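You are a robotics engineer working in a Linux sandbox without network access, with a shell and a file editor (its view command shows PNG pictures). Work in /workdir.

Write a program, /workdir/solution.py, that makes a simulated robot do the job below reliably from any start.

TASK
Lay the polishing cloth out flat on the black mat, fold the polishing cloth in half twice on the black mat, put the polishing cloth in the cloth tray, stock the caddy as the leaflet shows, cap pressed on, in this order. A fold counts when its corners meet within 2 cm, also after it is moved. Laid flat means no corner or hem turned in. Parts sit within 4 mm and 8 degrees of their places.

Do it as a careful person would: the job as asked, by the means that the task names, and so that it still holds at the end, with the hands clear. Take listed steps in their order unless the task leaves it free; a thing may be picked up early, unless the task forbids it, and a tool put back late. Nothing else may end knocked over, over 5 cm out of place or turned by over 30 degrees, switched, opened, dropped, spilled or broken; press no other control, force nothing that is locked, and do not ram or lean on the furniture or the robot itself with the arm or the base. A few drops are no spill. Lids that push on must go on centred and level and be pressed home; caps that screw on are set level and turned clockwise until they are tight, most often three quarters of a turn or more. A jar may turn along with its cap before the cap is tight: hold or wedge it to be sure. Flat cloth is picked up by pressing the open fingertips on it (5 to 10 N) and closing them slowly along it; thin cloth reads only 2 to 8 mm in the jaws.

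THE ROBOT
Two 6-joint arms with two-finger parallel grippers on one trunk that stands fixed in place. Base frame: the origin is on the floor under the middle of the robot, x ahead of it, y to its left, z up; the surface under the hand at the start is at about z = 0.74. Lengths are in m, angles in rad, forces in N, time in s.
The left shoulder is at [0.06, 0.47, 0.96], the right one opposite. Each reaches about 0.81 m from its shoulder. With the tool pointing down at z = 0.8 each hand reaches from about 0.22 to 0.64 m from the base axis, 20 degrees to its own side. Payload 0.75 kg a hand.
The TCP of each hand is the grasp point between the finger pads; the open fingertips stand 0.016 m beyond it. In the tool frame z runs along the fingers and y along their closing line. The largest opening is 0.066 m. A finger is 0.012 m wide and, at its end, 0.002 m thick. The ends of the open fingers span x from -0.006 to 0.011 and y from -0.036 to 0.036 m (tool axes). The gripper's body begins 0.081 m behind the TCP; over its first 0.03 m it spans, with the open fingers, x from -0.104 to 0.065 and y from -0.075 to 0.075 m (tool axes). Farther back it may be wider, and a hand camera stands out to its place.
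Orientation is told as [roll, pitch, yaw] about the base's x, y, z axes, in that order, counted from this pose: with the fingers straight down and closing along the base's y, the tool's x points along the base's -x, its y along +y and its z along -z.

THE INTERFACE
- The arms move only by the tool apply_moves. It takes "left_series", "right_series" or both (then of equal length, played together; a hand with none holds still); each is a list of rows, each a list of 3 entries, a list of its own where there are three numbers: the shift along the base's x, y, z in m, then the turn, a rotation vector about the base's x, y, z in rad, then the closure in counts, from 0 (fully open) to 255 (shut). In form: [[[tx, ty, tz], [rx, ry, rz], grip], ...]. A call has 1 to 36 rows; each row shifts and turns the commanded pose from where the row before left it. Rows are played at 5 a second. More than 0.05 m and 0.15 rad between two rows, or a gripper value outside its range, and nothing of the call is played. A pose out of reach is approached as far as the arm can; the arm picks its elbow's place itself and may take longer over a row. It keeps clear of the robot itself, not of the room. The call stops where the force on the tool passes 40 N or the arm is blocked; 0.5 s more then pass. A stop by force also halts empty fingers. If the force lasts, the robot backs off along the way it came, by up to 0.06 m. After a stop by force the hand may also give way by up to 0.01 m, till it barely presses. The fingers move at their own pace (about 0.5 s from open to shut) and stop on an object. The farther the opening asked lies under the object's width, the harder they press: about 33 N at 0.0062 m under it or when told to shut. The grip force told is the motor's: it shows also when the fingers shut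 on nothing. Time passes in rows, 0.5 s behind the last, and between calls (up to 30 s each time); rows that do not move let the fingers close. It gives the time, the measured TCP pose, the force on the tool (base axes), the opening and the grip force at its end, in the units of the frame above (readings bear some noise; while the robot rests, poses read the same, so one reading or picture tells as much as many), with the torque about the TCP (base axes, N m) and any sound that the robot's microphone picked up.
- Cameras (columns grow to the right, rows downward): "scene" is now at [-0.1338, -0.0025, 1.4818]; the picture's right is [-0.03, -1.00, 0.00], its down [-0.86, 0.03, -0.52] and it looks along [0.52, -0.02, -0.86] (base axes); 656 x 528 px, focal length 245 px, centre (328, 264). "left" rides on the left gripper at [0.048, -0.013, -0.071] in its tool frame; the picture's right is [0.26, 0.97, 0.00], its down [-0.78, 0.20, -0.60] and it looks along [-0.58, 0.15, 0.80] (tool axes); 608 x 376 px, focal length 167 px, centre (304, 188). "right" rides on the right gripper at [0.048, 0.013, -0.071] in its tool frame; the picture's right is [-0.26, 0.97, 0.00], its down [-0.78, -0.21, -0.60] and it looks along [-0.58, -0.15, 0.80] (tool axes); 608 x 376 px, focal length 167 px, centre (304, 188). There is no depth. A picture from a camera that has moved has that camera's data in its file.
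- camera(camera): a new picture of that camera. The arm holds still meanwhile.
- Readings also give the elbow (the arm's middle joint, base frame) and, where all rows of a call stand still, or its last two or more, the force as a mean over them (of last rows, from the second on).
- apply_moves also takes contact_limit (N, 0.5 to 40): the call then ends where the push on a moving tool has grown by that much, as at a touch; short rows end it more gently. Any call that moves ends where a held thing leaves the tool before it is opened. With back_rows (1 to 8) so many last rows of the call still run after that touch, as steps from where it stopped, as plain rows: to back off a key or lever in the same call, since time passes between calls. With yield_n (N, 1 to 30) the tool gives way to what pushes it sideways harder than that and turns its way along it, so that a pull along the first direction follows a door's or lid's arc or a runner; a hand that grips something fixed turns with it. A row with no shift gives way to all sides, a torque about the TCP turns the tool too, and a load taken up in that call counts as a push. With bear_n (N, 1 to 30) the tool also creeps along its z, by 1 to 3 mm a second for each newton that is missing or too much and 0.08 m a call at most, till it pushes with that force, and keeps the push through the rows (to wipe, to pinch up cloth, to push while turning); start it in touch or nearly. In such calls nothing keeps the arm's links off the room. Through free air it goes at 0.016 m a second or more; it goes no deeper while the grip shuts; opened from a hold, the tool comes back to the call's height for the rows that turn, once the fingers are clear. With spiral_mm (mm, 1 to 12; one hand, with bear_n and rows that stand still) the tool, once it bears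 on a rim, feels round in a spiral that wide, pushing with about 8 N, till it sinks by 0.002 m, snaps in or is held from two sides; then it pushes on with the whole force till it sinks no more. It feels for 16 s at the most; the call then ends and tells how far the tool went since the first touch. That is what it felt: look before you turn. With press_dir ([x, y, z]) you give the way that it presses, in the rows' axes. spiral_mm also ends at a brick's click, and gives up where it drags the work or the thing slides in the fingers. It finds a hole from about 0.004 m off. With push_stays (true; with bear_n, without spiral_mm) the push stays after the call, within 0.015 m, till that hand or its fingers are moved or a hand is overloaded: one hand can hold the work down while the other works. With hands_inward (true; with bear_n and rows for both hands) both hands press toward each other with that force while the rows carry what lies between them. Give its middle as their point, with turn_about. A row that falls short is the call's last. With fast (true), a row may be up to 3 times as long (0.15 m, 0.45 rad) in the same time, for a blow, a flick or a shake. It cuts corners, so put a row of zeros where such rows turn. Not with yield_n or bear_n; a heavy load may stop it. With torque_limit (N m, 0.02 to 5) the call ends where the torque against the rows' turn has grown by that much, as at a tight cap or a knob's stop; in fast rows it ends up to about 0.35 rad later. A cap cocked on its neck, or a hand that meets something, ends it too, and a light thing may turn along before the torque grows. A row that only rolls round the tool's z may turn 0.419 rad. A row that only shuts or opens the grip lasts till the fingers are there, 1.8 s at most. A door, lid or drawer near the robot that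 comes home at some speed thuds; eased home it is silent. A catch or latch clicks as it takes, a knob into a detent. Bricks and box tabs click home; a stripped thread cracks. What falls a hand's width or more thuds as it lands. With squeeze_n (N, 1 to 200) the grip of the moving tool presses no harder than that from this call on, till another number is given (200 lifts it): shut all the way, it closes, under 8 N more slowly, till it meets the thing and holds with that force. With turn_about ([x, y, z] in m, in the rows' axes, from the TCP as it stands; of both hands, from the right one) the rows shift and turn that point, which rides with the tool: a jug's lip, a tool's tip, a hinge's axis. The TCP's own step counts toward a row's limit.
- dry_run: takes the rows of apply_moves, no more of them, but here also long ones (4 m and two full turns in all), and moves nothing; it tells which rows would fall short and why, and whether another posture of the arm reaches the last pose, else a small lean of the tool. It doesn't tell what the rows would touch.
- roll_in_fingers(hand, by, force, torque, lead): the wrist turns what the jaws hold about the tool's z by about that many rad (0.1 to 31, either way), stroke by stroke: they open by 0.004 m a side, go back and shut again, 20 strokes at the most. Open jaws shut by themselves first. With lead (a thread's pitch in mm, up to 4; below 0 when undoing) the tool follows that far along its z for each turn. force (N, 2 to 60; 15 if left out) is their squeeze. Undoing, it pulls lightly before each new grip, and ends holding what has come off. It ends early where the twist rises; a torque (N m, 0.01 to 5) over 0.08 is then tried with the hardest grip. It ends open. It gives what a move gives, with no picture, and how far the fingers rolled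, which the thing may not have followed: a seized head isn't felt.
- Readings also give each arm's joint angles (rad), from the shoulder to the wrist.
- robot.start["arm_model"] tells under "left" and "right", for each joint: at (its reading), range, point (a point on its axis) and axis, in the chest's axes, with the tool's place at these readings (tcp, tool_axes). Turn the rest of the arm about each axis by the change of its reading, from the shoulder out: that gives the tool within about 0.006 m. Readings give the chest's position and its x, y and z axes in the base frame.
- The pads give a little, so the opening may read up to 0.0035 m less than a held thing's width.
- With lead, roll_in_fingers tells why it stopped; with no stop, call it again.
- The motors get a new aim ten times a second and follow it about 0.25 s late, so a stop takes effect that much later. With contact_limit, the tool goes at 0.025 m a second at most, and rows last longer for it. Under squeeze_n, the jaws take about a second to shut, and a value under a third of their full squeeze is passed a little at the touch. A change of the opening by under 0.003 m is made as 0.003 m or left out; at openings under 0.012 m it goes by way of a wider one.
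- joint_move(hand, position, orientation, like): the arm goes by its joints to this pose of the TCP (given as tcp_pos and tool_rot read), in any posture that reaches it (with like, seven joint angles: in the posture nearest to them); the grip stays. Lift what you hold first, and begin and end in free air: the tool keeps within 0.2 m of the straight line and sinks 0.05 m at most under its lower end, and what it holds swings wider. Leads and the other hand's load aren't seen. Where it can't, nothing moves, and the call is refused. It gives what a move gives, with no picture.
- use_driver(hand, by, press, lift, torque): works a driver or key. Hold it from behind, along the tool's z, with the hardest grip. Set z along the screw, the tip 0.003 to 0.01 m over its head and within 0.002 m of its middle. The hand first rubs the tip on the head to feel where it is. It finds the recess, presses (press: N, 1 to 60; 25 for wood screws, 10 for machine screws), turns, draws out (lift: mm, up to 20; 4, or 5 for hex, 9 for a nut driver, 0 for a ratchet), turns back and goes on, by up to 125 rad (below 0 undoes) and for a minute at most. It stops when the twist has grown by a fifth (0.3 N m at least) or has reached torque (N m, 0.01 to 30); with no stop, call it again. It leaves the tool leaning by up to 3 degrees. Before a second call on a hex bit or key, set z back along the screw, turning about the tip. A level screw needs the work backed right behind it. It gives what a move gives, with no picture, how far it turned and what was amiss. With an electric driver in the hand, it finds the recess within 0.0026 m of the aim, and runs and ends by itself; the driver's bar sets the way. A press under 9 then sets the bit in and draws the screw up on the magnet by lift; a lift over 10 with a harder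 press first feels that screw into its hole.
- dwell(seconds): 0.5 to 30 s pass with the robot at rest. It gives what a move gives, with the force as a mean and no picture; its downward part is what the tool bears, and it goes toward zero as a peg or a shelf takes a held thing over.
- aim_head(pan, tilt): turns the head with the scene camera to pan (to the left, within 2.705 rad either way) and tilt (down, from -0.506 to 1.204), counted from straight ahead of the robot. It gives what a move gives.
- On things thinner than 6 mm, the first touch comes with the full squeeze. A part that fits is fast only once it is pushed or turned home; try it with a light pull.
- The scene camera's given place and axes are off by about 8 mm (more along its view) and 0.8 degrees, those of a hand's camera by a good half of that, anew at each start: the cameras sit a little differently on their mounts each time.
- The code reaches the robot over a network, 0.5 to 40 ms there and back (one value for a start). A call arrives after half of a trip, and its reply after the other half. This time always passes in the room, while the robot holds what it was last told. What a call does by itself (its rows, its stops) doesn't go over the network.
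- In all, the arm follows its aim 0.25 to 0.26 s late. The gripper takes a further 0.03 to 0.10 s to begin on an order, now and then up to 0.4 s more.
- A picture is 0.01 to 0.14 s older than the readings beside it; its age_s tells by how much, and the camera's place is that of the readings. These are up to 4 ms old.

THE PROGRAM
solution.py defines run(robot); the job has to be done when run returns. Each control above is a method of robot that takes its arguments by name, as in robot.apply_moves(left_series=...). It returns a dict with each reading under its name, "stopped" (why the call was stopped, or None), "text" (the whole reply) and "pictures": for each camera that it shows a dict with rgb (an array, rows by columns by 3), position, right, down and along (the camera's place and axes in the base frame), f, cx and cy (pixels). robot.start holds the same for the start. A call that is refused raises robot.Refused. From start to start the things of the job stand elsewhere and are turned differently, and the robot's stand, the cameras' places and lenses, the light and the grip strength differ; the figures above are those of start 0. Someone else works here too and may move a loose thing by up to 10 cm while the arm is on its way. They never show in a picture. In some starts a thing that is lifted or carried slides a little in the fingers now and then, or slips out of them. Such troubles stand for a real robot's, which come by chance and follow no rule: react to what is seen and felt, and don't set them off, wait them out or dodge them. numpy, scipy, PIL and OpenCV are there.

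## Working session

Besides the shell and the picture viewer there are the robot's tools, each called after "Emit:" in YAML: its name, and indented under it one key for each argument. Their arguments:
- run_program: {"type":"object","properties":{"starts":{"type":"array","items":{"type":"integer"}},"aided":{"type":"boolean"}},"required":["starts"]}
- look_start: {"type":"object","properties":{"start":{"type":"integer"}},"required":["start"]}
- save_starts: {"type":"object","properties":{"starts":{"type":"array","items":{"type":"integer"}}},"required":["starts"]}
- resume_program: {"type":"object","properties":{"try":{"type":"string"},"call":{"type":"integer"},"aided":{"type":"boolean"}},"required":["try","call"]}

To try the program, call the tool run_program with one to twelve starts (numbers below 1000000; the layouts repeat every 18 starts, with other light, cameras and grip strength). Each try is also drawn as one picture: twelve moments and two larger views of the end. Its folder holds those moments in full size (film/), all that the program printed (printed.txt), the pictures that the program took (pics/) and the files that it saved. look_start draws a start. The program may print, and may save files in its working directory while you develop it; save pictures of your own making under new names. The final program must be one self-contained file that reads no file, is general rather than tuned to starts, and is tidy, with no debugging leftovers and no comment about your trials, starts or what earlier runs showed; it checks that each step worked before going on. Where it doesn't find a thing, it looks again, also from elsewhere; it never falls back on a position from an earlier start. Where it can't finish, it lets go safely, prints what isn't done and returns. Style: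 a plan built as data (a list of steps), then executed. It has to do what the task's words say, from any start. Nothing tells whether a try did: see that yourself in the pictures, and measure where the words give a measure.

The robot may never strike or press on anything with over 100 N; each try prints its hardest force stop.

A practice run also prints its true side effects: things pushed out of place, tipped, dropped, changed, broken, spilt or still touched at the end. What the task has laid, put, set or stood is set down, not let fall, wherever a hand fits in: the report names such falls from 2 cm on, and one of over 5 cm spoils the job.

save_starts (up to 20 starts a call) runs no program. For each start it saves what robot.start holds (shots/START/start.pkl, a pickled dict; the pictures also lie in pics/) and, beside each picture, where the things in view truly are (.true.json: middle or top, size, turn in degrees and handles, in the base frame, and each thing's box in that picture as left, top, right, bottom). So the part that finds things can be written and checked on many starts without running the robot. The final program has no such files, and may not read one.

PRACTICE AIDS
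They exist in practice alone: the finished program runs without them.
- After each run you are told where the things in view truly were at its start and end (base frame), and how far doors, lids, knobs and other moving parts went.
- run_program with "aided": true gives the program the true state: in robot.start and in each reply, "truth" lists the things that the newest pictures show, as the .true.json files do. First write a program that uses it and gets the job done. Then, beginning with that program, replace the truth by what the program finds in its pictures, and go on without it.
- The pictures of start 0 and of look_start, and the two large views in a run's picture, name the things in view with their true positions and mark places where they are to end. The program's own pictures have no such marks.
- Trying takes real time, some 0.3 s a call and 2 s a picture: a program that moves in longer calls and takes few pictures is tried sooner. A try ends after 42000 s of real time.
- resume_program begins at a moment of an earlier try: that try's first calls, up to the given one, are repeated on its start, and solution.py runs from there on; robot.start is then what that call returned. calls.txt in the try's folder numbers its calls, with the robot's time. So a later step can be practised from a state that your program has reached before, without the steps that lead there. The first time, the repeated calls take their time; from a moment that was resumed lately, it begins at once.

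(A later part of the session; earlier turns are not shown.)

```bash
cd /workdir; cat dev/src/20_calib.py dev/src/25_survey.py dev/src/30_see.py
```

```text
# ---------------------------------------------------------------- cameras

TABLE_GREEN = np.array([66.0, 100.0, 64.0], np.float32)


class View:
    """A picture with the true place of its camera."""

    def __init__(self, rig, arm, picture):
        self.rig, self.arm = rig, arm
        self.rgb = np.asarray(picture["rgb"])
        self.balanced = balance(self.rgb)
        self.f, self.centre = picture["f"], np.array([picture["cx"], picture["cy"]]) - 0.5
        self.given = np.asarray(picture["position"], float), picture_axes(picture)
        if arm:
            axes = self.given[1] @ arm.mount[1].T
            self.joints = arm.refine(arm.joints, self.given[0] - axes @ arm.mount[0], axes)
            self.width = arm.width
        self.place, self.axes = self.pose()

    def pose(self, error=None):
        if self.arm:
            return self.arm.camera_pose(self.joints, error)
        e = self.rig.scene_error if error is None else error
        return self.given[0] + e[:3], turn(e[3:]) @ self.given[1]

    def pixels(self, points):
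        c = (np.asarray(points) - self.place) @ self.axes
        return self.centre + self.f * c[..., :2] / np.maximum(c[..., 2:], 1e-3)

    def rays(self, pixels):
        c = (np.asarray(pixels, float) - self.centre) / self.f
        return np.concatenate([c, np.ones_like(c[..., :1])], -1) @ self.axes.T

    def on_level(self, pixels, z):
        d = self.rays(pixels)
        return self.place + d * (z - self.place[2]) / np.minimum(d[..., 2:], -1e-3)

    def colours(self, points):
        pixels = self.pixels(points)
        return np.stack([sample(self.balanced[..., k], pixels) for k in range(3)], -1)

    def shows(self, pixels, margin=2):
        size = np.array(self.rgb.shape[1::-1])
        return ((pixels >= margin) & (pixels < size - 1 - margin)).all(-1)


def sample(image, pixels):
    return ndimage.map_coordinates(image, [pixels[..., 1], pixels[..., 0]], order=1, mode="nearest")


def edge_points(channel, strength, blur=1.0):
    """Places of steepest rise, finer than a pixel, with the way of the rise."""
    smooth = cv2.GaussianBlur(channel.astype(np.float32), (0, 0), blur)
    slope = np.dstack([cv2.Sobel(smooth, cv2.CV_32F, 1, 0), cv2.Sobel(smooth, cv2.CV_32F, 0, 1)]) / 8
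    size = np.linalg.norm(slope, axis=2)
    v, u = np.nonzero(size[4:-4, 4:-4] > strength)
    v, u = v + 4, u + 4
    points, normals, peak = np.c_[u, v].astype(float), slope[v, u] / size[v, u, None], size[v, u]
    before, after = sample(size, points - normals), sample(size, points + normals)
    points += normals * (0.5 * (before - after) / np.minimum(before - 2 * peak + after, -1e-6))[:, None]
    keep = (peak > before) & (peak >= after)
    return points[keep], normals[keep]


def colours_at(rgb, pixels):
    smooth = cv2.GaussianBlur(rgb.astype(np.float32), (0, 0), 0.8)
    return np.stack([sample(smooth[..., k], pixels) for k in range(3)], -1)


def is_green(c):
    return (c[..., 1] > 1.22 * c[..., 0]) & (c[..., 1] > 1.15 * c[..., 2])


def balance(rgb):
    """The picture freed of its colour cast and some grain, by the green of the table."""
    smooth = cv2.GaussianBlur(rgb.astype(np.float32), (0, 0), 0.45)
    green = smooth[is_green(smooth) & (smooth[..., 1] > 45)]
    return smooth * (TABLE_GREEN / np.median(green, 0) if len(green) > 2000 else 1.0)


def table_outline(view, hidden=None):
    """Where the green top ends: pixels, the way into the green, and whether it meets the mat."""
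    rgb = view.rgb.astype(np.float32)
    points, normals = edge_points(rgb[..., 1] - rgb[..., 0], 3.0)
    inner, outer = colours_at(rgb, points + 3 * normals), colours_at(rgb, points - 3 * normals)
    keep = is_green(inner) & (outer[:, 1] < 1.15 * outer[:, 0])
    if hidden is not None:
        keep &= sample(hidden.astype(np.float32), points) < 0.5
    dark = (outer.max(1) < 0.95 * inner[:, 1]) & (outer[:, 2] > 0.72 * outer[:, 0])
    return points[keep], normals[keep], dark[keep]


class Room:
    """The mat and the table's edges: x, y, yaw of the mat; near, far, right, left, yaw of the top."""

    def __init__(self, numbers):
        self.numbers = np.array(numbers, float)
        x, y, self.mat_yaw, self.near, self.far, self.right, self.left, yaw = self.numbers
        self.mat = np.array([x, y, MAT_TOP])
        square = np.array([[-1, -1, 0], [1, -1, 0], [1, 1, 0], [-1, 1, 0]]) * MAT_SIDE / 2
        self.mat_corners = self.mat + square @ rot_z(self.mat_yaw).T
        self.top_corners = np.array([[self.near, self.right, TABLE], [self.near, self.left, TABLE],
                                     [self.far, self.left, TABLE], [self.far, self.right, TABLE]]) @ rot_z(yaw).T

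    def edges(self):
        rings = self.mat_corners, self.top_corners
        return np.concatenate(rings), np.concatenate([np.roll(r, -1, 0) for r in rings])

    def mat_margin(self, points):
        """How far inside the mat's edge the points lie."""
        local = (np.asarray(points)[..., :2] - self.mat[:2]) @ rot_z(self.mat_yaw)[:2, :2]
        return MAT_SIDE / 2 - np.abs(local).max(-1)


def edge_planes(room, pose):
    """The room's edges as the camera sees them: both ends, and the plane through them."""
    a, b = ((ends - pose[0]) @ pose[1] for ends in room.edges())
    planes = np.cross(a, b)
    return a, b, planes / np.hypot(planes[:, 0], planes[:, 1])[:, None]


def match_edges(view, outline, room, pose, gate):
    """Pairs outline points with the room's edges: their rays, the edges' numbers, their weights."""
    points, normals, dark = outline
    rays = np.c_[points - view.centre, np.full(len(points), view.f)]
    a, b, planes = edge_planes(room, pose)
    fits = ((rays @ np.cross(planes, a).T > 0) & (rays @ np.cross(b, planes).T > 0)
            & (normals @ planes[:, :2].T > 0.95))
    fits[:, :4] &= dark[:, None]
    miss = np.where(fits, np.abs(rays @ planes.T), np.inf)
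    keep = miss.min(1) < gate
    edge, miss = miss.argmin(1)[keep], miss.min(1)[keep]
    crowd = np.maximum(np.bincount(edge, minlength=8)[edge] / 40, 1)
    return rays[keep], edge, 1 / np.sqrt(crowd * (1 + (3 * miss / gate) ** 2))


def rough_room(view):
    """First idea of the mat and the table from the head's picture."""
    points, normals, dark = table_outline(view)
    places = view.on_level(points, TABLE)
    ways = view.on_level(points + normals, TABLE) - places
    ways /= np.linalg.norm(ways, axis=1, keepdims=True)

    def line(axis, sign, chosen):
        values = places[chosen & (sign * ways[:, axis] > 0.8) & (np.abs(places).max(1) < 1.5), axis]
        if len(values) < 20:
            raise Failed("the table's edges are not in view")
        return values[np.argmax([(np.abs(values - v) < 0.012).sum() for v in values])]

    every = np.ones(len(points), bool)
    near, right, left = line(0, 1, places[:, 0] < 0.4), line(1, 1, ~dark), line(1, -1, places[:, 1] > 0.3)
    far = line(0, -1, every & (places[:, 0] > 0.8))
    rim = dark & (places[:, 0] > near + 0.012) & (places[:, 1] > right + 0.03) & (places[:, 1] < left - 0.03)
    best = None
    for yaw in np.radians(np.arange(-44, 46, 2)):
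        local, local_ways = places[rim] @ rot_z(yaw), ways[rim] @ rot_z(yaw)
        middle, votes = np.zeros(3), 0
        for axis in (0, 1):
            along = np.abs(local_ways[:, axis]) > 0.9
            guesses = local[along, axis] - np.sign(local_ways[along, axis]) * MAT_SIDE / 2
            if len(guesses):
                support = (np.abs(guesses[:, None] - guesses) < 0.005).sum(1)
                middle[axis], votes = guesses[support.argmax()], votes + support.max()
        if best is None or votes > best[0]:
            best = votes, rot_z(yaw) @ middle, yaw
    if best[0] < 80:
        raise Failed("the mat is not in view")
    return Room([best[1][0], best[1][1], best[2], near, far, right, left, 0.0])


def adjust(rig, room, views, outlines, gates):
    """Fits the cameras' and arms' errors and the room to the edges in all the pictures."""
    spans = {None: slice(8, 14), rig.left: slice(14, 31), rig.right: slice(31, 48)}
    state = np.r_[room.numbers, rig.scene_error, rig.left.error, rig.right.error]
    prior = np.r_[room.numbers, np.zeros(40)]
    spread = np.r_[[0.05] * 8, [0.008] * 3, [0.014] * 3, ARM_ERROR_SPREAD, ARM_ERROR_SPREAD]
    for gate in gates:
        normal, pull = np.diag(spread ** -2.0), (prior - state) / spread ** 2
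        found = {}
        for view, outline in zip(views, outlines):
            span = spans[view.arm]
            rays, edge, weight = match_edges(view, outline, Room(state[:8]), view.pose(state[span]), gate)
            weight = weight * min(1.0, 4 / gate)

            def miss(s):
                return weight * np.einsum("ij,ij->i", rays, edge_planes(Room(s[:8]), view.pose(s[span]))[2][edge])

            now, free = miss(state), np.r_[0:8, span]
            slope = np.stack([(miss(state + d) - now) / 1e-6 for d in 1e-6 * np.eye(48)[free]], 1)
            normal[np.ix_(free, free)] += slope.T @ slope
            pull[free] -= slope.T @ now
            found.setdefault(view.arm, []).append(len(edge) / max(len(outline[0]), 1))
        state = state + np.linalg.solve(normal, pull)
    rig.scene_error, rig.left.error, rig.right.error = (state[span] for span in spans.values())
    for view in views:
        view.place, view.axes = view.pose()
    return Room(state[:8]), {arm: float(np.mean(shares)) for arm, shares in found.items()}


def finger_shadow(views):
    """Pixels that are dark in all of a hand's pictures."""
    brightest = np.max([cv2.blur(view.rgb[..., 1], (3, 3)) for view in views], 0)
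    return cv2.dilate((brightest < 0.45 * np.percentile(brightest, 75)).astype(np.uint8), np.ones((7, 7))) > 0


# ---------------------------------------------------------------- the job's state

CLEAR_HEIGHT = TABLE + 0.15
# For the left hand, mirrored for the right: x, y, z, yaw from outward, lean, spin.
SURVEY_POSES = (
    (0.36, 0.16, 0.98, -0.1, -0.25, 0.0),
    (0.33, 0.15, 0.93, -0.2, 0.35, 1.0),
    (0.44, 0.13, 0.93, 0.5, 0.10, 2.1),
    (0.53, 0.17, 0.95, -0.7, 0.30, 0.6),
    (0.55, 0.30, 0.94, 0.1, 0.00, -0.9),
    (0.47, 0.20, 0.92, -0.1, 0.45, -2.1),
    (0.38, 0.33, 0.95, -0.8, 0.20, -0.3),
    (0.30, 0.22, 0.96, 0.6, 0.15, -0.7),
)


class Job:
    """The rig and what is known of the room and the things."""

    def __init__(self, robot):
        self.rig = Rig(robot)
        self.room = self.tray = self.caddy = self.leaflet = None
        self.parts, self.stocked = {}, []
        self.cap_pressed = False

    def rest_pose(self, arm):
        return np.array([0.2, arm.side * 0.44, 1.03]), tool_axes(-arm.side * 0.2)

    def off_wall(self, pose):
        """The pose, moved so far from the side wall that the hand can turn."""
        return np.maximum(pose[0], [-np.inf, self.room.right + 0.17, -np.inf]) if self.room else pose[0], pose[1]

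    def lift(self, *arms):
        """Takes the fingertips straight up, above all that stands on the table, and away from the wall."""
        high = {arm: arm.within_reach(at_height(arm.tip, CLEAR_HEIGHT), arm.pose[1])
                for arm in arms if arm.tip[2] < CLEAR_HEIGHT - 0.018}
        if high:
            self.rig.follow({arm: [pose, self.off_wall(pose)] for arm, pose in high.items()}, 0.035)

    def approach(self, arm, pose):
        """Brings an empty hand over the table, and straight down to a pose."""
        above = at_height(pose[0], max(pose[0][2], CLEAR_HEIGHT + 0.01)), pose[1]
        self.park(*(other for other in self.rig.arms.values() if other is not arm))
        self.lift(arm)
        self.rig.swing({arm: self.off_wall(above)})
        if self.rig.follow({arm: [above, pose]}):
            raise Failed("a hand struck something")

    def look_from(self, arm, pose):
        self.approach(arm, pose)
        self.rig.call("dwell", seconds=0.5)
        return self.rig.look(arm)

    def park(self, *arms):
        """Takes the hands out of the head's view of the table."""
        arms = arms or self.rig.arms.values()
        away = [arm for arm in arms if np.linalg.norm(arm.place - self.rest_pose(arm)[0]) > 0.04]
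        if away:
            self.lift(*away)
            self.rig.swing({arm: self.rest_pose(arm) for arm in away})

    def overview(self):
        self.park()
        return self.rig.look()


def survey(job):
    """Calibrates cameras and arms on the edges of the mat and the table."""
    rig = job.rig
    rig.call("aim_head", pan=0.0, tilt=0.95)
    scene = job.overview()
    room = rough_room(scene)
    room, _ = adjust(rig, room, [scene], [table_outline(scene)], (10, 6, 4))
    taken = {arm: [] for arm in rig.arms.values()}
    for x, y, z, yaw, lean, spin in SURVEY_POSES:
        goals = {}
        for arm in taken:
            place = np.array([x, arm.side * y, z])
            axes = tool_axes(arm.outward(place) + arm.side * yaw, lean) @ rot_z(arm.side * spin)
            goals[arm] = place, axes
        rig.swing(goals)
        rig.call("dwell", seconds=0.5)
        for arm, views in taken.items():
            views.append(rig.look(arm))
    views, outlines = [scene], [table_outline(scene)]
    for own in taken.values():
        hidden = finger_shadow(own)
        views += own
        outlines += [table_outline(view, hidden) for view in own]
    job.room, shares = adjust(rig, room, views, outlines, (30, 25, 20, 14, 10, 6, 4, 3, 2, 2, 1.5))
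    if min(shares.values()) < 0.25:
        raise Failed("the pictures of the mat and the table do not agree")


# ---------------------------------------------------------------- seeing the things

TRAY_SIDE = 0.22
TRAY_FLOOR = TABLE + 0.004
TRAY_RIM = TABLE + 0.024


class Plan:
    """A picture redrawn as seen from above, on one level."""

    def __init__(self, view, z, low, high, step=0.001):
        self.low, self.step, self.z = np.asarray(low, float)[:2], step, z
        xs, ys = (np.arange(low[k], high[k], step) for k in (0, 1))
        self.places = np.dstack(np.meshgrid(xs, ys, [z], indexing="ij"))
        pixels = view.pixels(self.places).astype(np.float32)
        self.seen = view.shows(pixels) & ((self.places - view.place) @ view.axes[:, 2] > 0.01)
        self.rgb = cv2.remap(view.rgb, pixels, None, cv2.INTER_CUBIC).astype(np.float32)
        self.rgb[~self.seen] = 0

    def outline(self, mask):
        contours, _ = cv2.findContours(mask.astype(np.uint8), cv2.RETR_EXTERNAL, cv2.CHAIN_APPROX_NONE)
        contour = max(contours, key=cv2.contourArea)[:, 0, ::-1]
        return np.c_[self.low + self.step * contour, np.full(len(contour), self.z)]

    def at(self, image, points):
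        cells = (np.asarray(points)[..., :2] - self.low) / self.step
        return ndimage.map_coordinates(image.astype(np.float32), np.moveaxis(cells, -1, 0), order=1)


def table_plan(view, room, z, step=0.001):
    return Plan(view, z, (room.near - 0.01, room.right), (room.far - 0.12, room.left + 0.08), step)


def blobs(mask, least):
    """The mask's connected parts of at least `least` pixels, largest first."""
    count, labels, stats, _ = cv2.connectedComponentsWithStats(mask.astype(np.uint8))
    order = sorted(range(1, count), key=lambda k: -stats[k, 4])
    return [labels == k for k in order if stats[k, 4] >= least]


def is_yellow(c):
    r, g, b = c[..., 0], c[..., 1], c[..., 2]
    return (g > 0.64 * r) & (g < 1.08 * r) & (b < 0.47 * g) & (r > 40)


def is_white(c):
    return (c[..., 2] > 0.55 * c[..., 0]) & (c[..., 1] < 1.08 * c[..., 0]) & (c[..., 1] > 0.78 * c[..., 0]) & (c[..., 1] > 95)


def box_around(points):
    """The least rectangle round level points: middle, yaw of its first side, and sides."""
    (x, y), sides, angle = cv2.minAreaRect((points[:, :2] * 1000).astype(np.float32))
    return np.array([x / 1000, y / 1000, points[0, 2]]), np.radians(angle), np.array(sides) / 1000


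@dataclass
class Tip:
    """A corner of the cloth's outline, the ways of its two edges, and how unlike a hem's corner it is."""
    place: np.ndarray
    ways: list
    doubt: float
    blunt: float


class Cloth:
    """The cloth's outline from above. Its corners run near left, near right, far right, far left."""

    def __init__(self, view, room, z=MAT_TOP + 0.001):
        self.plan = plan = table_plan(view, room, z)
        parts = blobs(is_yellow(plan.rgb), 4000)
        if not parts:
            raise Failed("the cloth is not in view")
        tint = np.minimum(plan.rgb[..., 0], plan.rgb[..., 1]) - plan.rgb[..., 2]
        rim = cv2.dilate(parts[0].astype(np.uint8), np.ones((5, 5))) > 0
        core = cv2.erode(parts[0].astype(np.uint8), np.ones((7, 7))) > 0
        self.mask = ndimage.binary_fill_holes(blobs(core | rim & (tint > 0.48 * np.median(tint[parts[0]])), 1)[0])
        self.outline = plan.outline(self.mask)
        self.area = self.mask.sum() * plan.step ** 2
        self.middle = plan.places[self.mask].mean(0)
        self.centre, yaw, sides = box_around(self.outline)
        quarter = int(np.round(yaw / (np.pi / 2)))
        self.yaw, self.sides = yaw - quarter * np.pi / 2, np.roll(sides, quarter)
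        self.ahead, self.leftward = heading(self.yaw), heading(self.yaw + np.pi / 2)
        self.depth = ndimage.distance_transform_edt(self.mask) * plan.step
        if self.area < min(OPEN_AREA, 0.85 * sides.prod()):
            self.yaw = room.mat_yaw
        diagonals = quarters(self.yaw) + np.roll(quarters(self.yaw), 1, 0)
        self.corners = np.array([self.outline[np.argmax(self.outline @ d)] + 0.001 * d for d in diagonals])

    @property
    def is_flat(self):
        """All four corners are out, and no hem is turned in."""
        edges = np.roll(self.corners, -1, 0) - self.corners
        lengths = np.linalg.norm(edges, axis=1)
        inside = np.abs(np.cross(self.outline[:, None] - self.corners, edges)[..., 2] / lengths).min(1)
        square = [tip.place for tip in self.tips() if tip.doubt < 1.6]
        return (lengths.min() > 0.285 and self.area > 0.086 and inside.max() < 0.016
                and all(any(apart(corner, place) < 0.01 for place in square) for corner in self.corners))

    def tips(self):
        """Points of the outline that look like a corner of the hem."""
        smooth = ndimage.gaussian_filter1d(self.outline, 1.5, axis=0, mode="wrap")
        run = np.r_[0.0, np.cumsum(np.linalg.norm(np.diff(smooth, axis=0), axis=1))]
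        ring = np.stack([np.interp(np.arange(0.0, run[-1], 0.001), run, c) for c in smooth.T], 1)
        back, on = np.roll(ring, 24, 0) - ring, np.roll(ring, -24, 0) - ring
        sense = np.sign(np.cross(ring, np.roll(ring, -1, 0))[:, 2].sum())
        angles = np.arctan2(sense * np.cross(on, back)[:, 2], (on * back).sum(1)) % (2 * np.pi)
        tips = []
        for k in np.nonzero((angles == ndimage.minimum_filter1d(angles, 41, mode="wrap")) & (angles < 2.25))[0]:
            legs = [ring[(k + side * np.arange(7, 38)) % len(ring)] for side in (-1, 1)]
            ways = [unit(leg[-8:].mean(0) - leg[:8].mean(0)) for leg in legs]
            bent = sum(np.std(np.cross(leg, way)[:, 2]) for leg, way in zip(legs, ways))
            doubt = abs(np.arccos(np.clip(ways[0] @ ways[1], -1, 1)) - np.pi / 2) / 0.35 + bent / 0.002
            steps = np.linalg.lstsq(np.c_[ways[0], -ways[1]], legs[1].mean(0) - legs[0].mean(0), rcond=None)[0]
            blunt = np.linalg.norm(ring - legs[0].mean(0) - steps[0] * ways[0], axis=1).min()
            tips.append(Tip(ring[k] - 0.002 * unit(ways[0] + ways[1]), ways, doubt, blunt))
        return tips

    def free_mat(self, room, beyond=0.0):
        """For each place of the plan, how far it is from the mat's edge and from other things."""
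        plan = self.plan
        inside = room.mat_margin(plan.places) > 0
        bare = inside & ~ndimage.binary_dilation(self.mask, iterations=5)
        bright = plan.rgb.max(-1)
        things = ndimage.binary_opening(bare & (bright > 1.9 * np.percentile(bright[bare], 30)), iterations=3)
        things |= ndimage.binary_opening(~inside & ~self.mask & is_white(plan.rgb), iterations=3)
        return ndimage.distance_transform_edt((room.mat_margin(plan.places) > -beyond) & ~things) * plan.step

    def rim(self, start, way):
        """Where a line from a point in the cloth leaves it."""
        line = start + np.arange(0.0, 0.45, 0.001)[:, None] * way
        return line[np.nonzero(self.plan.at(self.mask, line) > 0.5)[0].max(initial=0)]




def find_tray(view, room):
    """The tray's middle on its floor, and its yaw."""
    plan = Plan(view, TRAY_RIM, (room.near - 0.01, room.right + 0.01), (0.7, room.mat[1]), 0.002)
    white = ndimage.binary_fill_holes(ndimage.binary_closing(is_white(plan.rgb), iterations=2))
    for part in blobs(cv2.morphologyEx(white.astype(np.uint8), cv2.MORPH_OPEN, np.ones((21, 21))), 8000):
        middle, yaw, sides = box_around(plan.outline(part))
        if np.abs(sides - TRAY_SIDE).max() < 0.03:
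            return at_height(middle, TRAY_FLOOR), (yaw + np.pi / 4) % (np.pi / 2) - np.pi / 4
    raise Failed("the tray is not in view")
```

```bash
cd /workdir; cat dev/src/50_things.py dev/src/55_plan.py
```

```text
# ---------------------------------------------------------------- the caddy and its parts

def is_blue(c):
    return (c[..., 2] > 1.22 * c[..., 1]) & (c[..., 2] > 1.8 * c[..., 0]) & (c[..., 2] > 28)


def is_red(c):
    return (c[..., 1] < 0.42 * c[..., 0]) & (c[..., 0] > 24)


def is_amber(c):
    return (c[..., 1] > 0.34 * c[..., 0]) & (c[..., 1] < 0.72 * c[..., 0]) & (c[..., 2] < 0.62 * c[..., 1])


def is_brown(c):
    return is_amber(c) & (c[..., 0] > 24) & (c[..., 0] < 128)


def is_orange(c):
    return is_amber(c) & (c[..., 0] > 115)


def is_pale(c):
    r, g, b = c[..., 0], c[..., 1], c[..., 2]
    return (b > 0.52 * r) & (b < 0.97 * r) & (g > 0.76 * r) & (g < 1.16 * r) & (r > 85)


def is_dark(c):
    return c.max(-1) < 70


@dataclass(frozen=True)
class Kind:
    """A round thing: rows of height, radius and the colour up to the next row; the rows of
    the mark that it is found by; and where and how hard it is gripped."""
    name: str
    profile: tuple
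    mark: slice = None
    grip_height: float = 0.0
    squeeze: float = 0.0

    @property
    def height(self):
        return self.profile[-1][0]

    @property
    def radius(self):
        return max(row[1] for row in self.profile)

    def slices(self, step):
        """Heights and radii at even steps."""
        heights = np.linspace(0.0, self.height, int(self.height / step) + 2)
        return heights, np.interp(heights, *list(zip(*self.profile))[:2])


BOTTLE = Kind("dropper bottle", ((0.0, 0.015, is_brown), (0.016, 0.015, is_pale), (0.047, 0.015, is_brown),
                                 (0.053, 0.0145, is_brown), (0.059, 0.008, is_brown), (0.062, 0.007, is_pale),
                                 (0.080, 0.002, is_pale)), slice(2, 6), 0.042, 12.0)
BLOWER = Kind("dust blower", ((0.0, 0.012, is_blue), (0.008, 0.0195, is_blue), (0.020, 0.0225, is_blue),
                              (0.034, 0.023, is_blue), (0.053, 0.0205, is_blue), (0.065, 0.0135, is_blue),
                              (0.070, 0.007, is_blue), (0.071, 0.0045, is_dark), (0.115, 0.002, is_dark)),
              slice(0, 7), 0.033, 12.0)
TUBE = Kind("swab tube", ((0.0, 0.0105, is_pale), (0.069, 0.0105, is_pale), (0.070, 0.0115, is_orange),
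                          (0.081, 0.0115, is_orange)), slice(2, 4), 0.066, 12.0)
CAP = Kind("dropper cap", ((0.0, 0.01, is_red), (0.024, 0.0095, is_red)), slice(0, 2), 0.012, 200.0)
KINDS = BOTTLE, CAP, BLOWER, TUBE
CAP_SEAT = 0.062
CADDY_SIDES = np.array([0.161, 0.071])
CADDY_PLATE = 0.010
WELL_FLOOR = 0.012
WELL_RIM = 0.032
WELL_WALL = 0.0035
# Place along the caddy and inner radius.
WELLS = {BOTTLE: (-0.0528, 0.0165), BLOWER: (0.0045, 0.0247), TUBE: (0.0587, 0.0117)}
ROUND = np.array([heading(a) for a in np.linspace(0, 2 * np.pi, 24, endpoint=False)])


@dataclass
class Part:
    """A round thing's place: the middle of its foot, and the way to its top."""
    kind: Kind
    foot: np.ndarray
    axis: np.ndarray

    @classmethod
    def resting(cls, kind, middle, floor, yaw=None):
        """Standing, or lying toward `yaw`, with its mark's middle above `middle`."""
        if yaw is None:
            return cls(kind, at_height(middle, floor), UP)
        height = np.mean([row[0] for row in kind.profile[kind.mark]])
        return cls(kind, at_height(middle, floor + kind.radius) - height * heading(yaw), heading(yaw))

    @property
    def upright(self):
        return self.axis[2] > 0.9

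    def at(self, height):
        return self.foot + np.multiply.outer(height, self.axis)

    def spokes(self):
        first = unit(np.cross(self.axis, [1.0, 0.0, 0.0] if self.upright else UP))
        return ROUND @ np.array([first, np.cross(self.axis, first), self.axis])

    def mark_points(self):
        return np.concatenate([self.at(h) + r * self.spokes() for h, r, _ in self.kind.profile[self.kind.mark]])

    def balls(self):
        heights, radii = self.kind.slices(0.01)
        return self.at(np.clip(heights, radii / 2, self.kind.height - radii / 2)), radii

    def gaps(self, points):
        """How far the points lie from the part."""
        heights, radii = self.kind.slices(0.004)
        along = (points - self.foot) @ self.axis
        out = np.linalg.norm(points - self.at(along), axis=1)
        return np.hypot(along[:, None] - heights, np.maximum(out[:, None] - radii, 0.0)).min(1)

    def likeness(self, view):
        """The share of its visible skin that has the right colour in the picture."""
        rows = self.kind.profile + ((self.kind.height, 0.0, None),)
        spokes, hits, weights = self.spokes(), [], []
        for (h0, r0, colour), (h1, r1, _) in zip(rows, rows[1:]):
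            normals = (h1 - h0) * spokes + (r0 - r1) * self.axis
            for share in (0.2, 0.5, 0.8):
                h, r = h0 + share * (h1 - h0), r0 + share * (r1 - r0)
                points = self.at(h) + r * spokes
                facing = normals @ unit(view.place - self.at(h))
                shown = facing > 0.3 * np.linalg.norm(normals[0])
                hits.append(colour(view.colours(points[shown])))
                weights.append(r * facing[shown])
        return float(np.concatenate(hits) @ np.concatenate(weights) / np.concatenate(weights).sum())


def hollowness(view, cap):
    """Above zero where the cap's foot shows a dark hole, below zero where its top does."""
    way = np.sign(cap.axis @ (view.place - cap.at(CAP.height / 2)))
    end = cap.at(CAP.height * (way > 0))
    middle, ring = (np.median(view.colours(end + radius * cap.spokes())[:, 0]) for radius in (0.002, 0.008))
    return -way * np.log((ring + 3) / (middle + 3))


def mark_reach(view, blob, colour):
    """How far a coloured blob reaches in the picture toward all sides, finer than a pixel."""
    tint = view.balanced @ ([0.0, -1.1, 1.0] if colour is is_blue else [1.0, -1.25, 0.0])
    near = cv2.dilate(blob.astype(np.uint8), np.ones((5, 5))) > 0
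    pixels = (np.argwhere(near)[:, None, ::-1] + np.mgrid[-1:2, -1:2].reshape(2, -1).T / 3).reshape(-1, 2)
    core = np.argwhere(ndimage.binary_erosion(blob))[:, ::-1]
    return (np.r_[pixels[sample(tint, pixels) > 0.3 * np.median(tint[blob])], core] @ ROUND[:, :2].T).max(0)


def fit_mark(view, reach, placed, guess):
    """Varies the numbers that `placed` turns into a part till its mark covers the blob."""
    def miss(numbers):
        model = (view.pixels(placed(numbers[1:]).mark_points()) @ ROUND[:, :2].T).max(0)
        return np.r_[model + numbers[0] - reach, numbers[0] + 0.5]
    fit = least_squares(miss, np.r_[0.0, guess], loss="cauchy", f_scale=0.7, x_scale="jac", max_nfev=30)
    return placed(fit.x[1:]), float(np.median(np.abs(fit.fun)))


def find_part(view, kind, floor_at, allowed, may_lie=True):
    """The likeliest part of a kind in a picture, standing or lying at an allowed place, or None."""
    mark = kind.profile[kind.mark]
    colour, height, best = mark[0][2], np.mean([row[0] for row in mark]), (0.55, None)
    for blob in blobs(colour(view.balanced), 5)[:25]:
        pixel, guesses = np.argwhere(blob).mean(0)[::-1], []
        for yaw in [None, *np.arange(0.0, 6.2 * may_lie, np.pi / 6)]:
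            floor = floor_at(view.on_level(pixel, TABLE + height))
            middle = view.on_level(pixel, floor + (height if yaw is None else kind.radius))
            if allowed(middle):
                part = Part.resting(kind, middle, floor, yaw)
                area = cv2.contourArea(cv2.convexHull(view.pixels(part.mark_points()).astype(np.float32)))
                if 0.2 < blob.sum() / area < 1.7:
                    guesses.append((part.likeness(view) + 0.1 * part.upright, floor, middle, yaw))
        for _, floor, middle, yaw in sorted(guesses, key=first_item, reverse=True)[:7 if kind is CAP else 2]:
            part, miss = fit_mark(view, mark_reach(view, blob, colour),
                                  lambda n: Part.resting(kind, n, floor, *n[2:]),
                                  middle[:2] if yaw is None else np.r_[middle[:2], yaw])
            miss *= np.linalg.norm(part.foot - view.place) / view.f
            best = max(best, (part.likeness(view) + 0.15 * (part.upright != (kind is CAP and may_lie)) - miss / 0.008, part), key=first_item)
    return best[1]


@dataclass
class Caddy:
    """The middle of the caddy's underside, and the way from the bottle's well to the tube's."""
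    middle: np.ndarray
    yaw: float

    def seat(self, kind):
        """A part in its place."""
        if kind is CAP:
            return Part(CAP, self.seat(BOTTLE).at(CAP_SEAT), UP)
        return Part(kind, self.middle + WELLS[kind][0] * heading(self.yaw) + WELL_FLOOR * UP, UP)

    def wells(self):
        return [Part(Kind("well", ((0.0, inner + WELL_WALL), (WELL_RIM, inner + WELL_WALL))),
                     self.middle + along * heading(self.yaw), UP) for along, inner in WELLS.values()]


def caddy_edges():
    """The plate's outline and the wells' inner rims: points, ways to the bright side, and whose they are."""
    edges = [(np.r_[(way / 2 + s * np.cross(UP, way))[:2] * CADDY_SIDES, CADDY_PLATE], -way, "plate")
             for way in quarters(0.0) for s in np.linspace(-0.45, 0.45, 12)]
    edges += [([along, 0.0, WELL_RIM] + inner * way, way, kind.name) for kind, (along, inner) in WELLS.items() for way in ROUND]
    return [np.array(column) for column in zip(*edges)]


def fit_caddy(view, rough, stocked, wanted):
    """The caddy near a rough place, and how well its edges show. The rim of the wanted part's well counts most."""
    light = np.log(view.balanced[..., 0] + 8.0)
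    points, ways, owners = caddy_edges()

    def in_sight(pose):
        caddy = Caddy(at_height(pose, rough.middle[2]), pose[2])
        ends = caddy.middle + points @ rot_z(caddy.yaw).T
        rays = np.linspace(ends, (ends + view.place) / 2, 16).reshape(-1, 3)
        gaps = np.min([caddy.seat(kind).gaps(rays) for kind in stocked] + [np.ones(len(rays))], 0)
        return (gaps.reshape(16, -1).min(0) > 0.002) & view.shows(view.pixels(ends))

    def best_near(pose, steps, counts, reach, weights):
        poses = pose + np.array(list(itertools.product(*(step * np.arange(-n, n + 1) for step, n in zip(steps, counts)))))
        turns = np.array([rot_z(yaw).T for yaw in poses[:, 2]])
        origins = np.c_[poses[:, :2], np.full(len(poses), rough.middle[2])][:, None]
        bright, dim = (sample(light, view.pixels(origins + (points + side * reach * ways) @ turns)) for side in (1, -1))
        scores = np.tanh((bright - dim) / 0.4) @ weights / max(weights.sum(), 1)
        return scores.max(), poses[scores.argmax()]

    fits = []
    for yaw in (rough.yaw, rough.yaw + np.pi):
        pose = np.r_[rough.middle[:2], yaw]
        for step, count, reach in ((0.004, 6, 0.004), (0.0015, 3, 0.002), (0.0005, 3, 0.0015)):
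            score, pose = best_near(pose, (step, step, 15 * step), (count,) * 3, reach, in_sight(pose))
        caddy = Caddy(at_height(pose, rough.middle[2]), pose[2])
        fits.append((score + 0.5 * (BOTTLE in stocked) * caddy.seat(BOTTLE).likeness(view), score, pose))
    _, score, pose = max(fits, key=first_item)
    _, pose = best_near(pose, (0.00025, 0.00025, 0.0), (6, 6, 0), 0.0012,
                        in_sight(pose) * np.where(owners == wanted.name, 1.0, 0.2))
    return Caddy(at_height(pose, rough.middle[2]), pose[2]), float(score)


def rough_caddy(view, room):
    """The caddy in the head's picture, whichever way round."""
    plan = table_plan(view, room, TABLE + 0.014, 0.002)
    colours = view.colours(plan.places)
    white = ndimage.binary_fill_holes(ndimage.binary_closing(is_pale(colours) | is_blue(colours), iterations=3))
    best = (1.0, None)
    for part in blobs(ndimage.binary_opening(white & (plan.places[..., 1] < room.left), iterations=5), 1500):
        middle, yaw, sides = box_around(plan.outline(part))
        miss = np.abs(np.sort(sides)[::-1] - CADDY_SIDES - 0.008).max() / 0.045
        yaw += np.pi / 2 * (sides[1] > sides[0])
        on_mat = room.mat_margin(middle + np.outer([-0.07, 0.07], heading(yaw))).max() > 0
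        best = min(best, (miss, Caddy(at_height(middle, TABLE + 0.001 * on_mat), yaw)), key=first_item)
    return best[1]


def find_leaflet(view, room):
    """The nearest corner and the far left corner of the room that the leaflet takes up."""
    plan = Plan(view, TABLE, (room.mat[0] + 0.15, room.right + 0.02), (room.far - 0.03, room.left), 0.003)
    for part in blobs(ndimage.binary_opening(is_pale(view.colours(plan.places)), iterations=3), 600):
        places = plan.places[part]
        if places[:, 0].max() > room.far - 0.07 and np.ptp(places[:, 1]) > 0.2:
            return places.min(0), np.array([room.far, places[:, 1].max(), TABLE + 0.28])
    return np.array([room.far, room.right, TABLE]), np.array([room.far, room.left, TABLE + 0.28])


# ---------------------------------------------------------------- planning a part's way

GRIP_POINT = np.array([0.003, 0.0, 0.009])
PLATFORM = np.array([-1.0, -1.0, 0.0]), np.array([0.19, 1.0, 0.86])
LEAN_STEP = np.pi / 18
RELAY_SPOTS = (0.40, 0.03), (0.37, 0.0), (0.38, -0.05), (0.32, 0.04)


def box_gaps(points, low, high):
    return np.linalg.norm(np.maximum(np.maximum(low - points, points - high), 0.0), axis=1)


class Clutter:
    """What a hand and its load have to keep clear of."""

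    def __init__(self, job, load):
        self.job = job
        self.parts = [part for kind, part in job.parts.items() if kind is not load]
        self.wells = job.caddy.wells()

    def gap(self, balls):
        job, (middles, radii) = self.job, balls
        tray, yaw = job.tray
        half = np.array([TRAY_SIDE / 2, TRAY_SIDE / 2, TRAY_RIM - TRAY_FLOOR])
        gaps = [middles[:, 2] - TABLE - 0.1 * radii, middles[:, 1] - job.room.right - 0.25 * radii,
                box_gaps((middles - tray) @ rot_z(yaw), -half, half) - 0.003,
                box_gaps(middles, *PLATFORM), box_gaps(middles, *job.leaflet) - 0.01]
        gaps += [part.gaps(middles) - 0.004 for part in self.parts] + [well.gaps(middles) for well in self.wells]
        return float((np.min(gaps, 0) - radii).min())


def opening_for(kind):
    return min(OPENING, 2 * kind.radius + 0.02)


def raised(pose, height):
    """The pose with the grip point at this height."""
    return pose[0] + (height - (pose[0] + pose[1] @ GRIP_POINT)[2]) * UP, pose[1]


def grip_axes(part):
    """The tool's axes for gripping a part, each with a key that is alike where the part sits alike in the jaws."""
    if part.upright:
        ways = [(yaw, 9) for yaw in np.linspace(0, 2 * np.pi, 24, endpoint=False)]
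    else:
        ways = [(bearing(part.axis), 0), (bearing(-part.axis), 18)]
        ways += [(bearing(part.axis) + side * np.pi / 2, None) for side in (-1, 1) if part.kind is CAP]
    for (yaw, pitch), lean in itertools.product(ways, range(-6, 7)):
        yield "ends" if pitch is None else (lean - pitch) % 36, tool_axes(yaw, lean * LEAN_STEP)


def grips_on(arm, part, clutter, opening):
    """The reachable, free poses on a part with their costs, best first, under the keys of `grip_axes`."""
    found = {}
    for key, axes in grip_axes(part):
        pose = part.at(part.kind.grip_height) - axes @ GRIP_POINT, axes
        cost = arm.strain(pose) + arm.strain(raised(pose, CLEAR_HEIGHT))
        if np.isfinite(cost):
            middles, radii = arm.balls(arm.inverse(*pose), opening)
            gap = clutter.gap((middles, radii))
            palm = slice(2 * len(FINGER_BALLS), None)
            if gap > 0 and (part.gaps(middles[palm]) > radii[palm]).all():
                room = clutter.gap((middles[palm], radii[palm]))
                cost += 2 * (1 + axes[2, 2]) + (key == "ends") + max(0.0, 1 - room / 0.02) + max(0.0, 1 - gap / 0.008)
                found.setdefault(key, []).append((cost, pose))
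    return {key: sorted(poses, key=first_item)[:8] for key, poses in found.items()}


@dataclass
class Move:
    """A part's way: where it is and goes, the tool's poses there, and its poses in between."""
    arm: Arm
    part: Part
    goal: Part
    pick: tuple
    place: tuple
    route: list

    def is_free(self, clutter):
        middles, radii = self.part.balls()
        load, poses = (middles - self.pick[0]) @ self.pick[1], []
        for a, b in zip(self.route, self.route[1:]):
            poses += [blend(a, b, share) for share in np.linspace(0, 1, int(steps_between(a, b, 0.015)) + 2)]
        if clutter.gap((np.concatenate([place + load @ axes.T for place, axes in poses]),
                        np.tile(0.7 * radii + 0.005, len(poses)))) < 0.002:
            return False
        path = [self.arm.inverse(*pose) for pose in poses]
        if any(joints is None or joints[2] < 0.4 for joints in path) or np.abs(np.diff(path, axis=0)).max() > 0.25:
            return False
        return all(clutter.gap(self.arm.balls(joints, 2 * self.part.kind.radius)) > 0.002 for joints in path)


def routes_between(start, end):
    """The straight way from pose to pose, and ways that leave or arrive by a sidestep; each with its cost."""
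    yield 0.0, [start, end]
    for (near, far), aside in itertools.product(((start, end), (end, start)), (0.0, 0.8, -0.8, 1.5, -1.5)):
        step = near[0] + 0.09 * heading(bearing(far[0] - near[0]) + aside), near[1]
        yield 0.1 + 0.2 * abs(aside), [start, step, end]


def plan_move(job, arm, part, goals, depth=0.0):
    """The easiest low way for an arm to bring a part to one of the goals, entering it by `depth`; or None."""
    kind, clutter = part.kind, Clutter(job, part.kind)
    picks, pairs, options = grips_on(arm, part, clutter, opening_for(kind)), [], []
    for goal in goals if picks else ():
        places = grips_on(arm, goal, clutter, 2 * kind.radius + 0.01)
        for key in picks.keys() & places.keys():
            pairs += sorted(((first + second + 0.15 * np.linalg.norm(turn_vector(place[1] @ pick[1].T)), goal, pick, place)
                             for first, pick in picks[key] for second, place in places[key]), key=first_item)[:6:2]
    for (cost, goal, pick, place), rise in itertools.product(sorted(pairs, key=first_item)[:15], (0.0, 0.025, 0.06, 0.095)):
        height = rise + max(part.at(kind.grip_height)[2] + 0.035, goal.at(kind.grip_height)[2] + depth + 0.014)
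        options += [(cost + 15 * rise + detour, Move(arm, part, goal, pick, place, route))
                    for detour, route in routes_between(raised(pick, height), raised(place, height))]
    return next((move for _, move in sorted(options, key=first_item) if move.is_free(clutter)), None)


def relay_goals(job, kind, lying):
    """Places on the mat, between the arms, where the left hand can take a part well."""
    things = Clutter(job, kind)
    spots = [spot for spot in (np.array([x, y, MAT_TOP]) for x, y in RELAY_SPOTS)
             if all(thing.gaps(spot[None])[0] > 0.06 for thing in things.parts + things.wells)]
    if lying:
        return [Part.resting(kind, spot, MAT_TOP, job.rig.left.outward(spot) + side * np.pi / 2)
                for spot in spots[:1] for side in (-1, 1)]
    return [Part.resting(kind, spot, MAT_TOP) for spot in spots[:2]]


def entry_depth(kind):
    return BOTTLE.height - CAP_SEAT if kind is CAP else WELL_RIM - WELL_FLOOR
```

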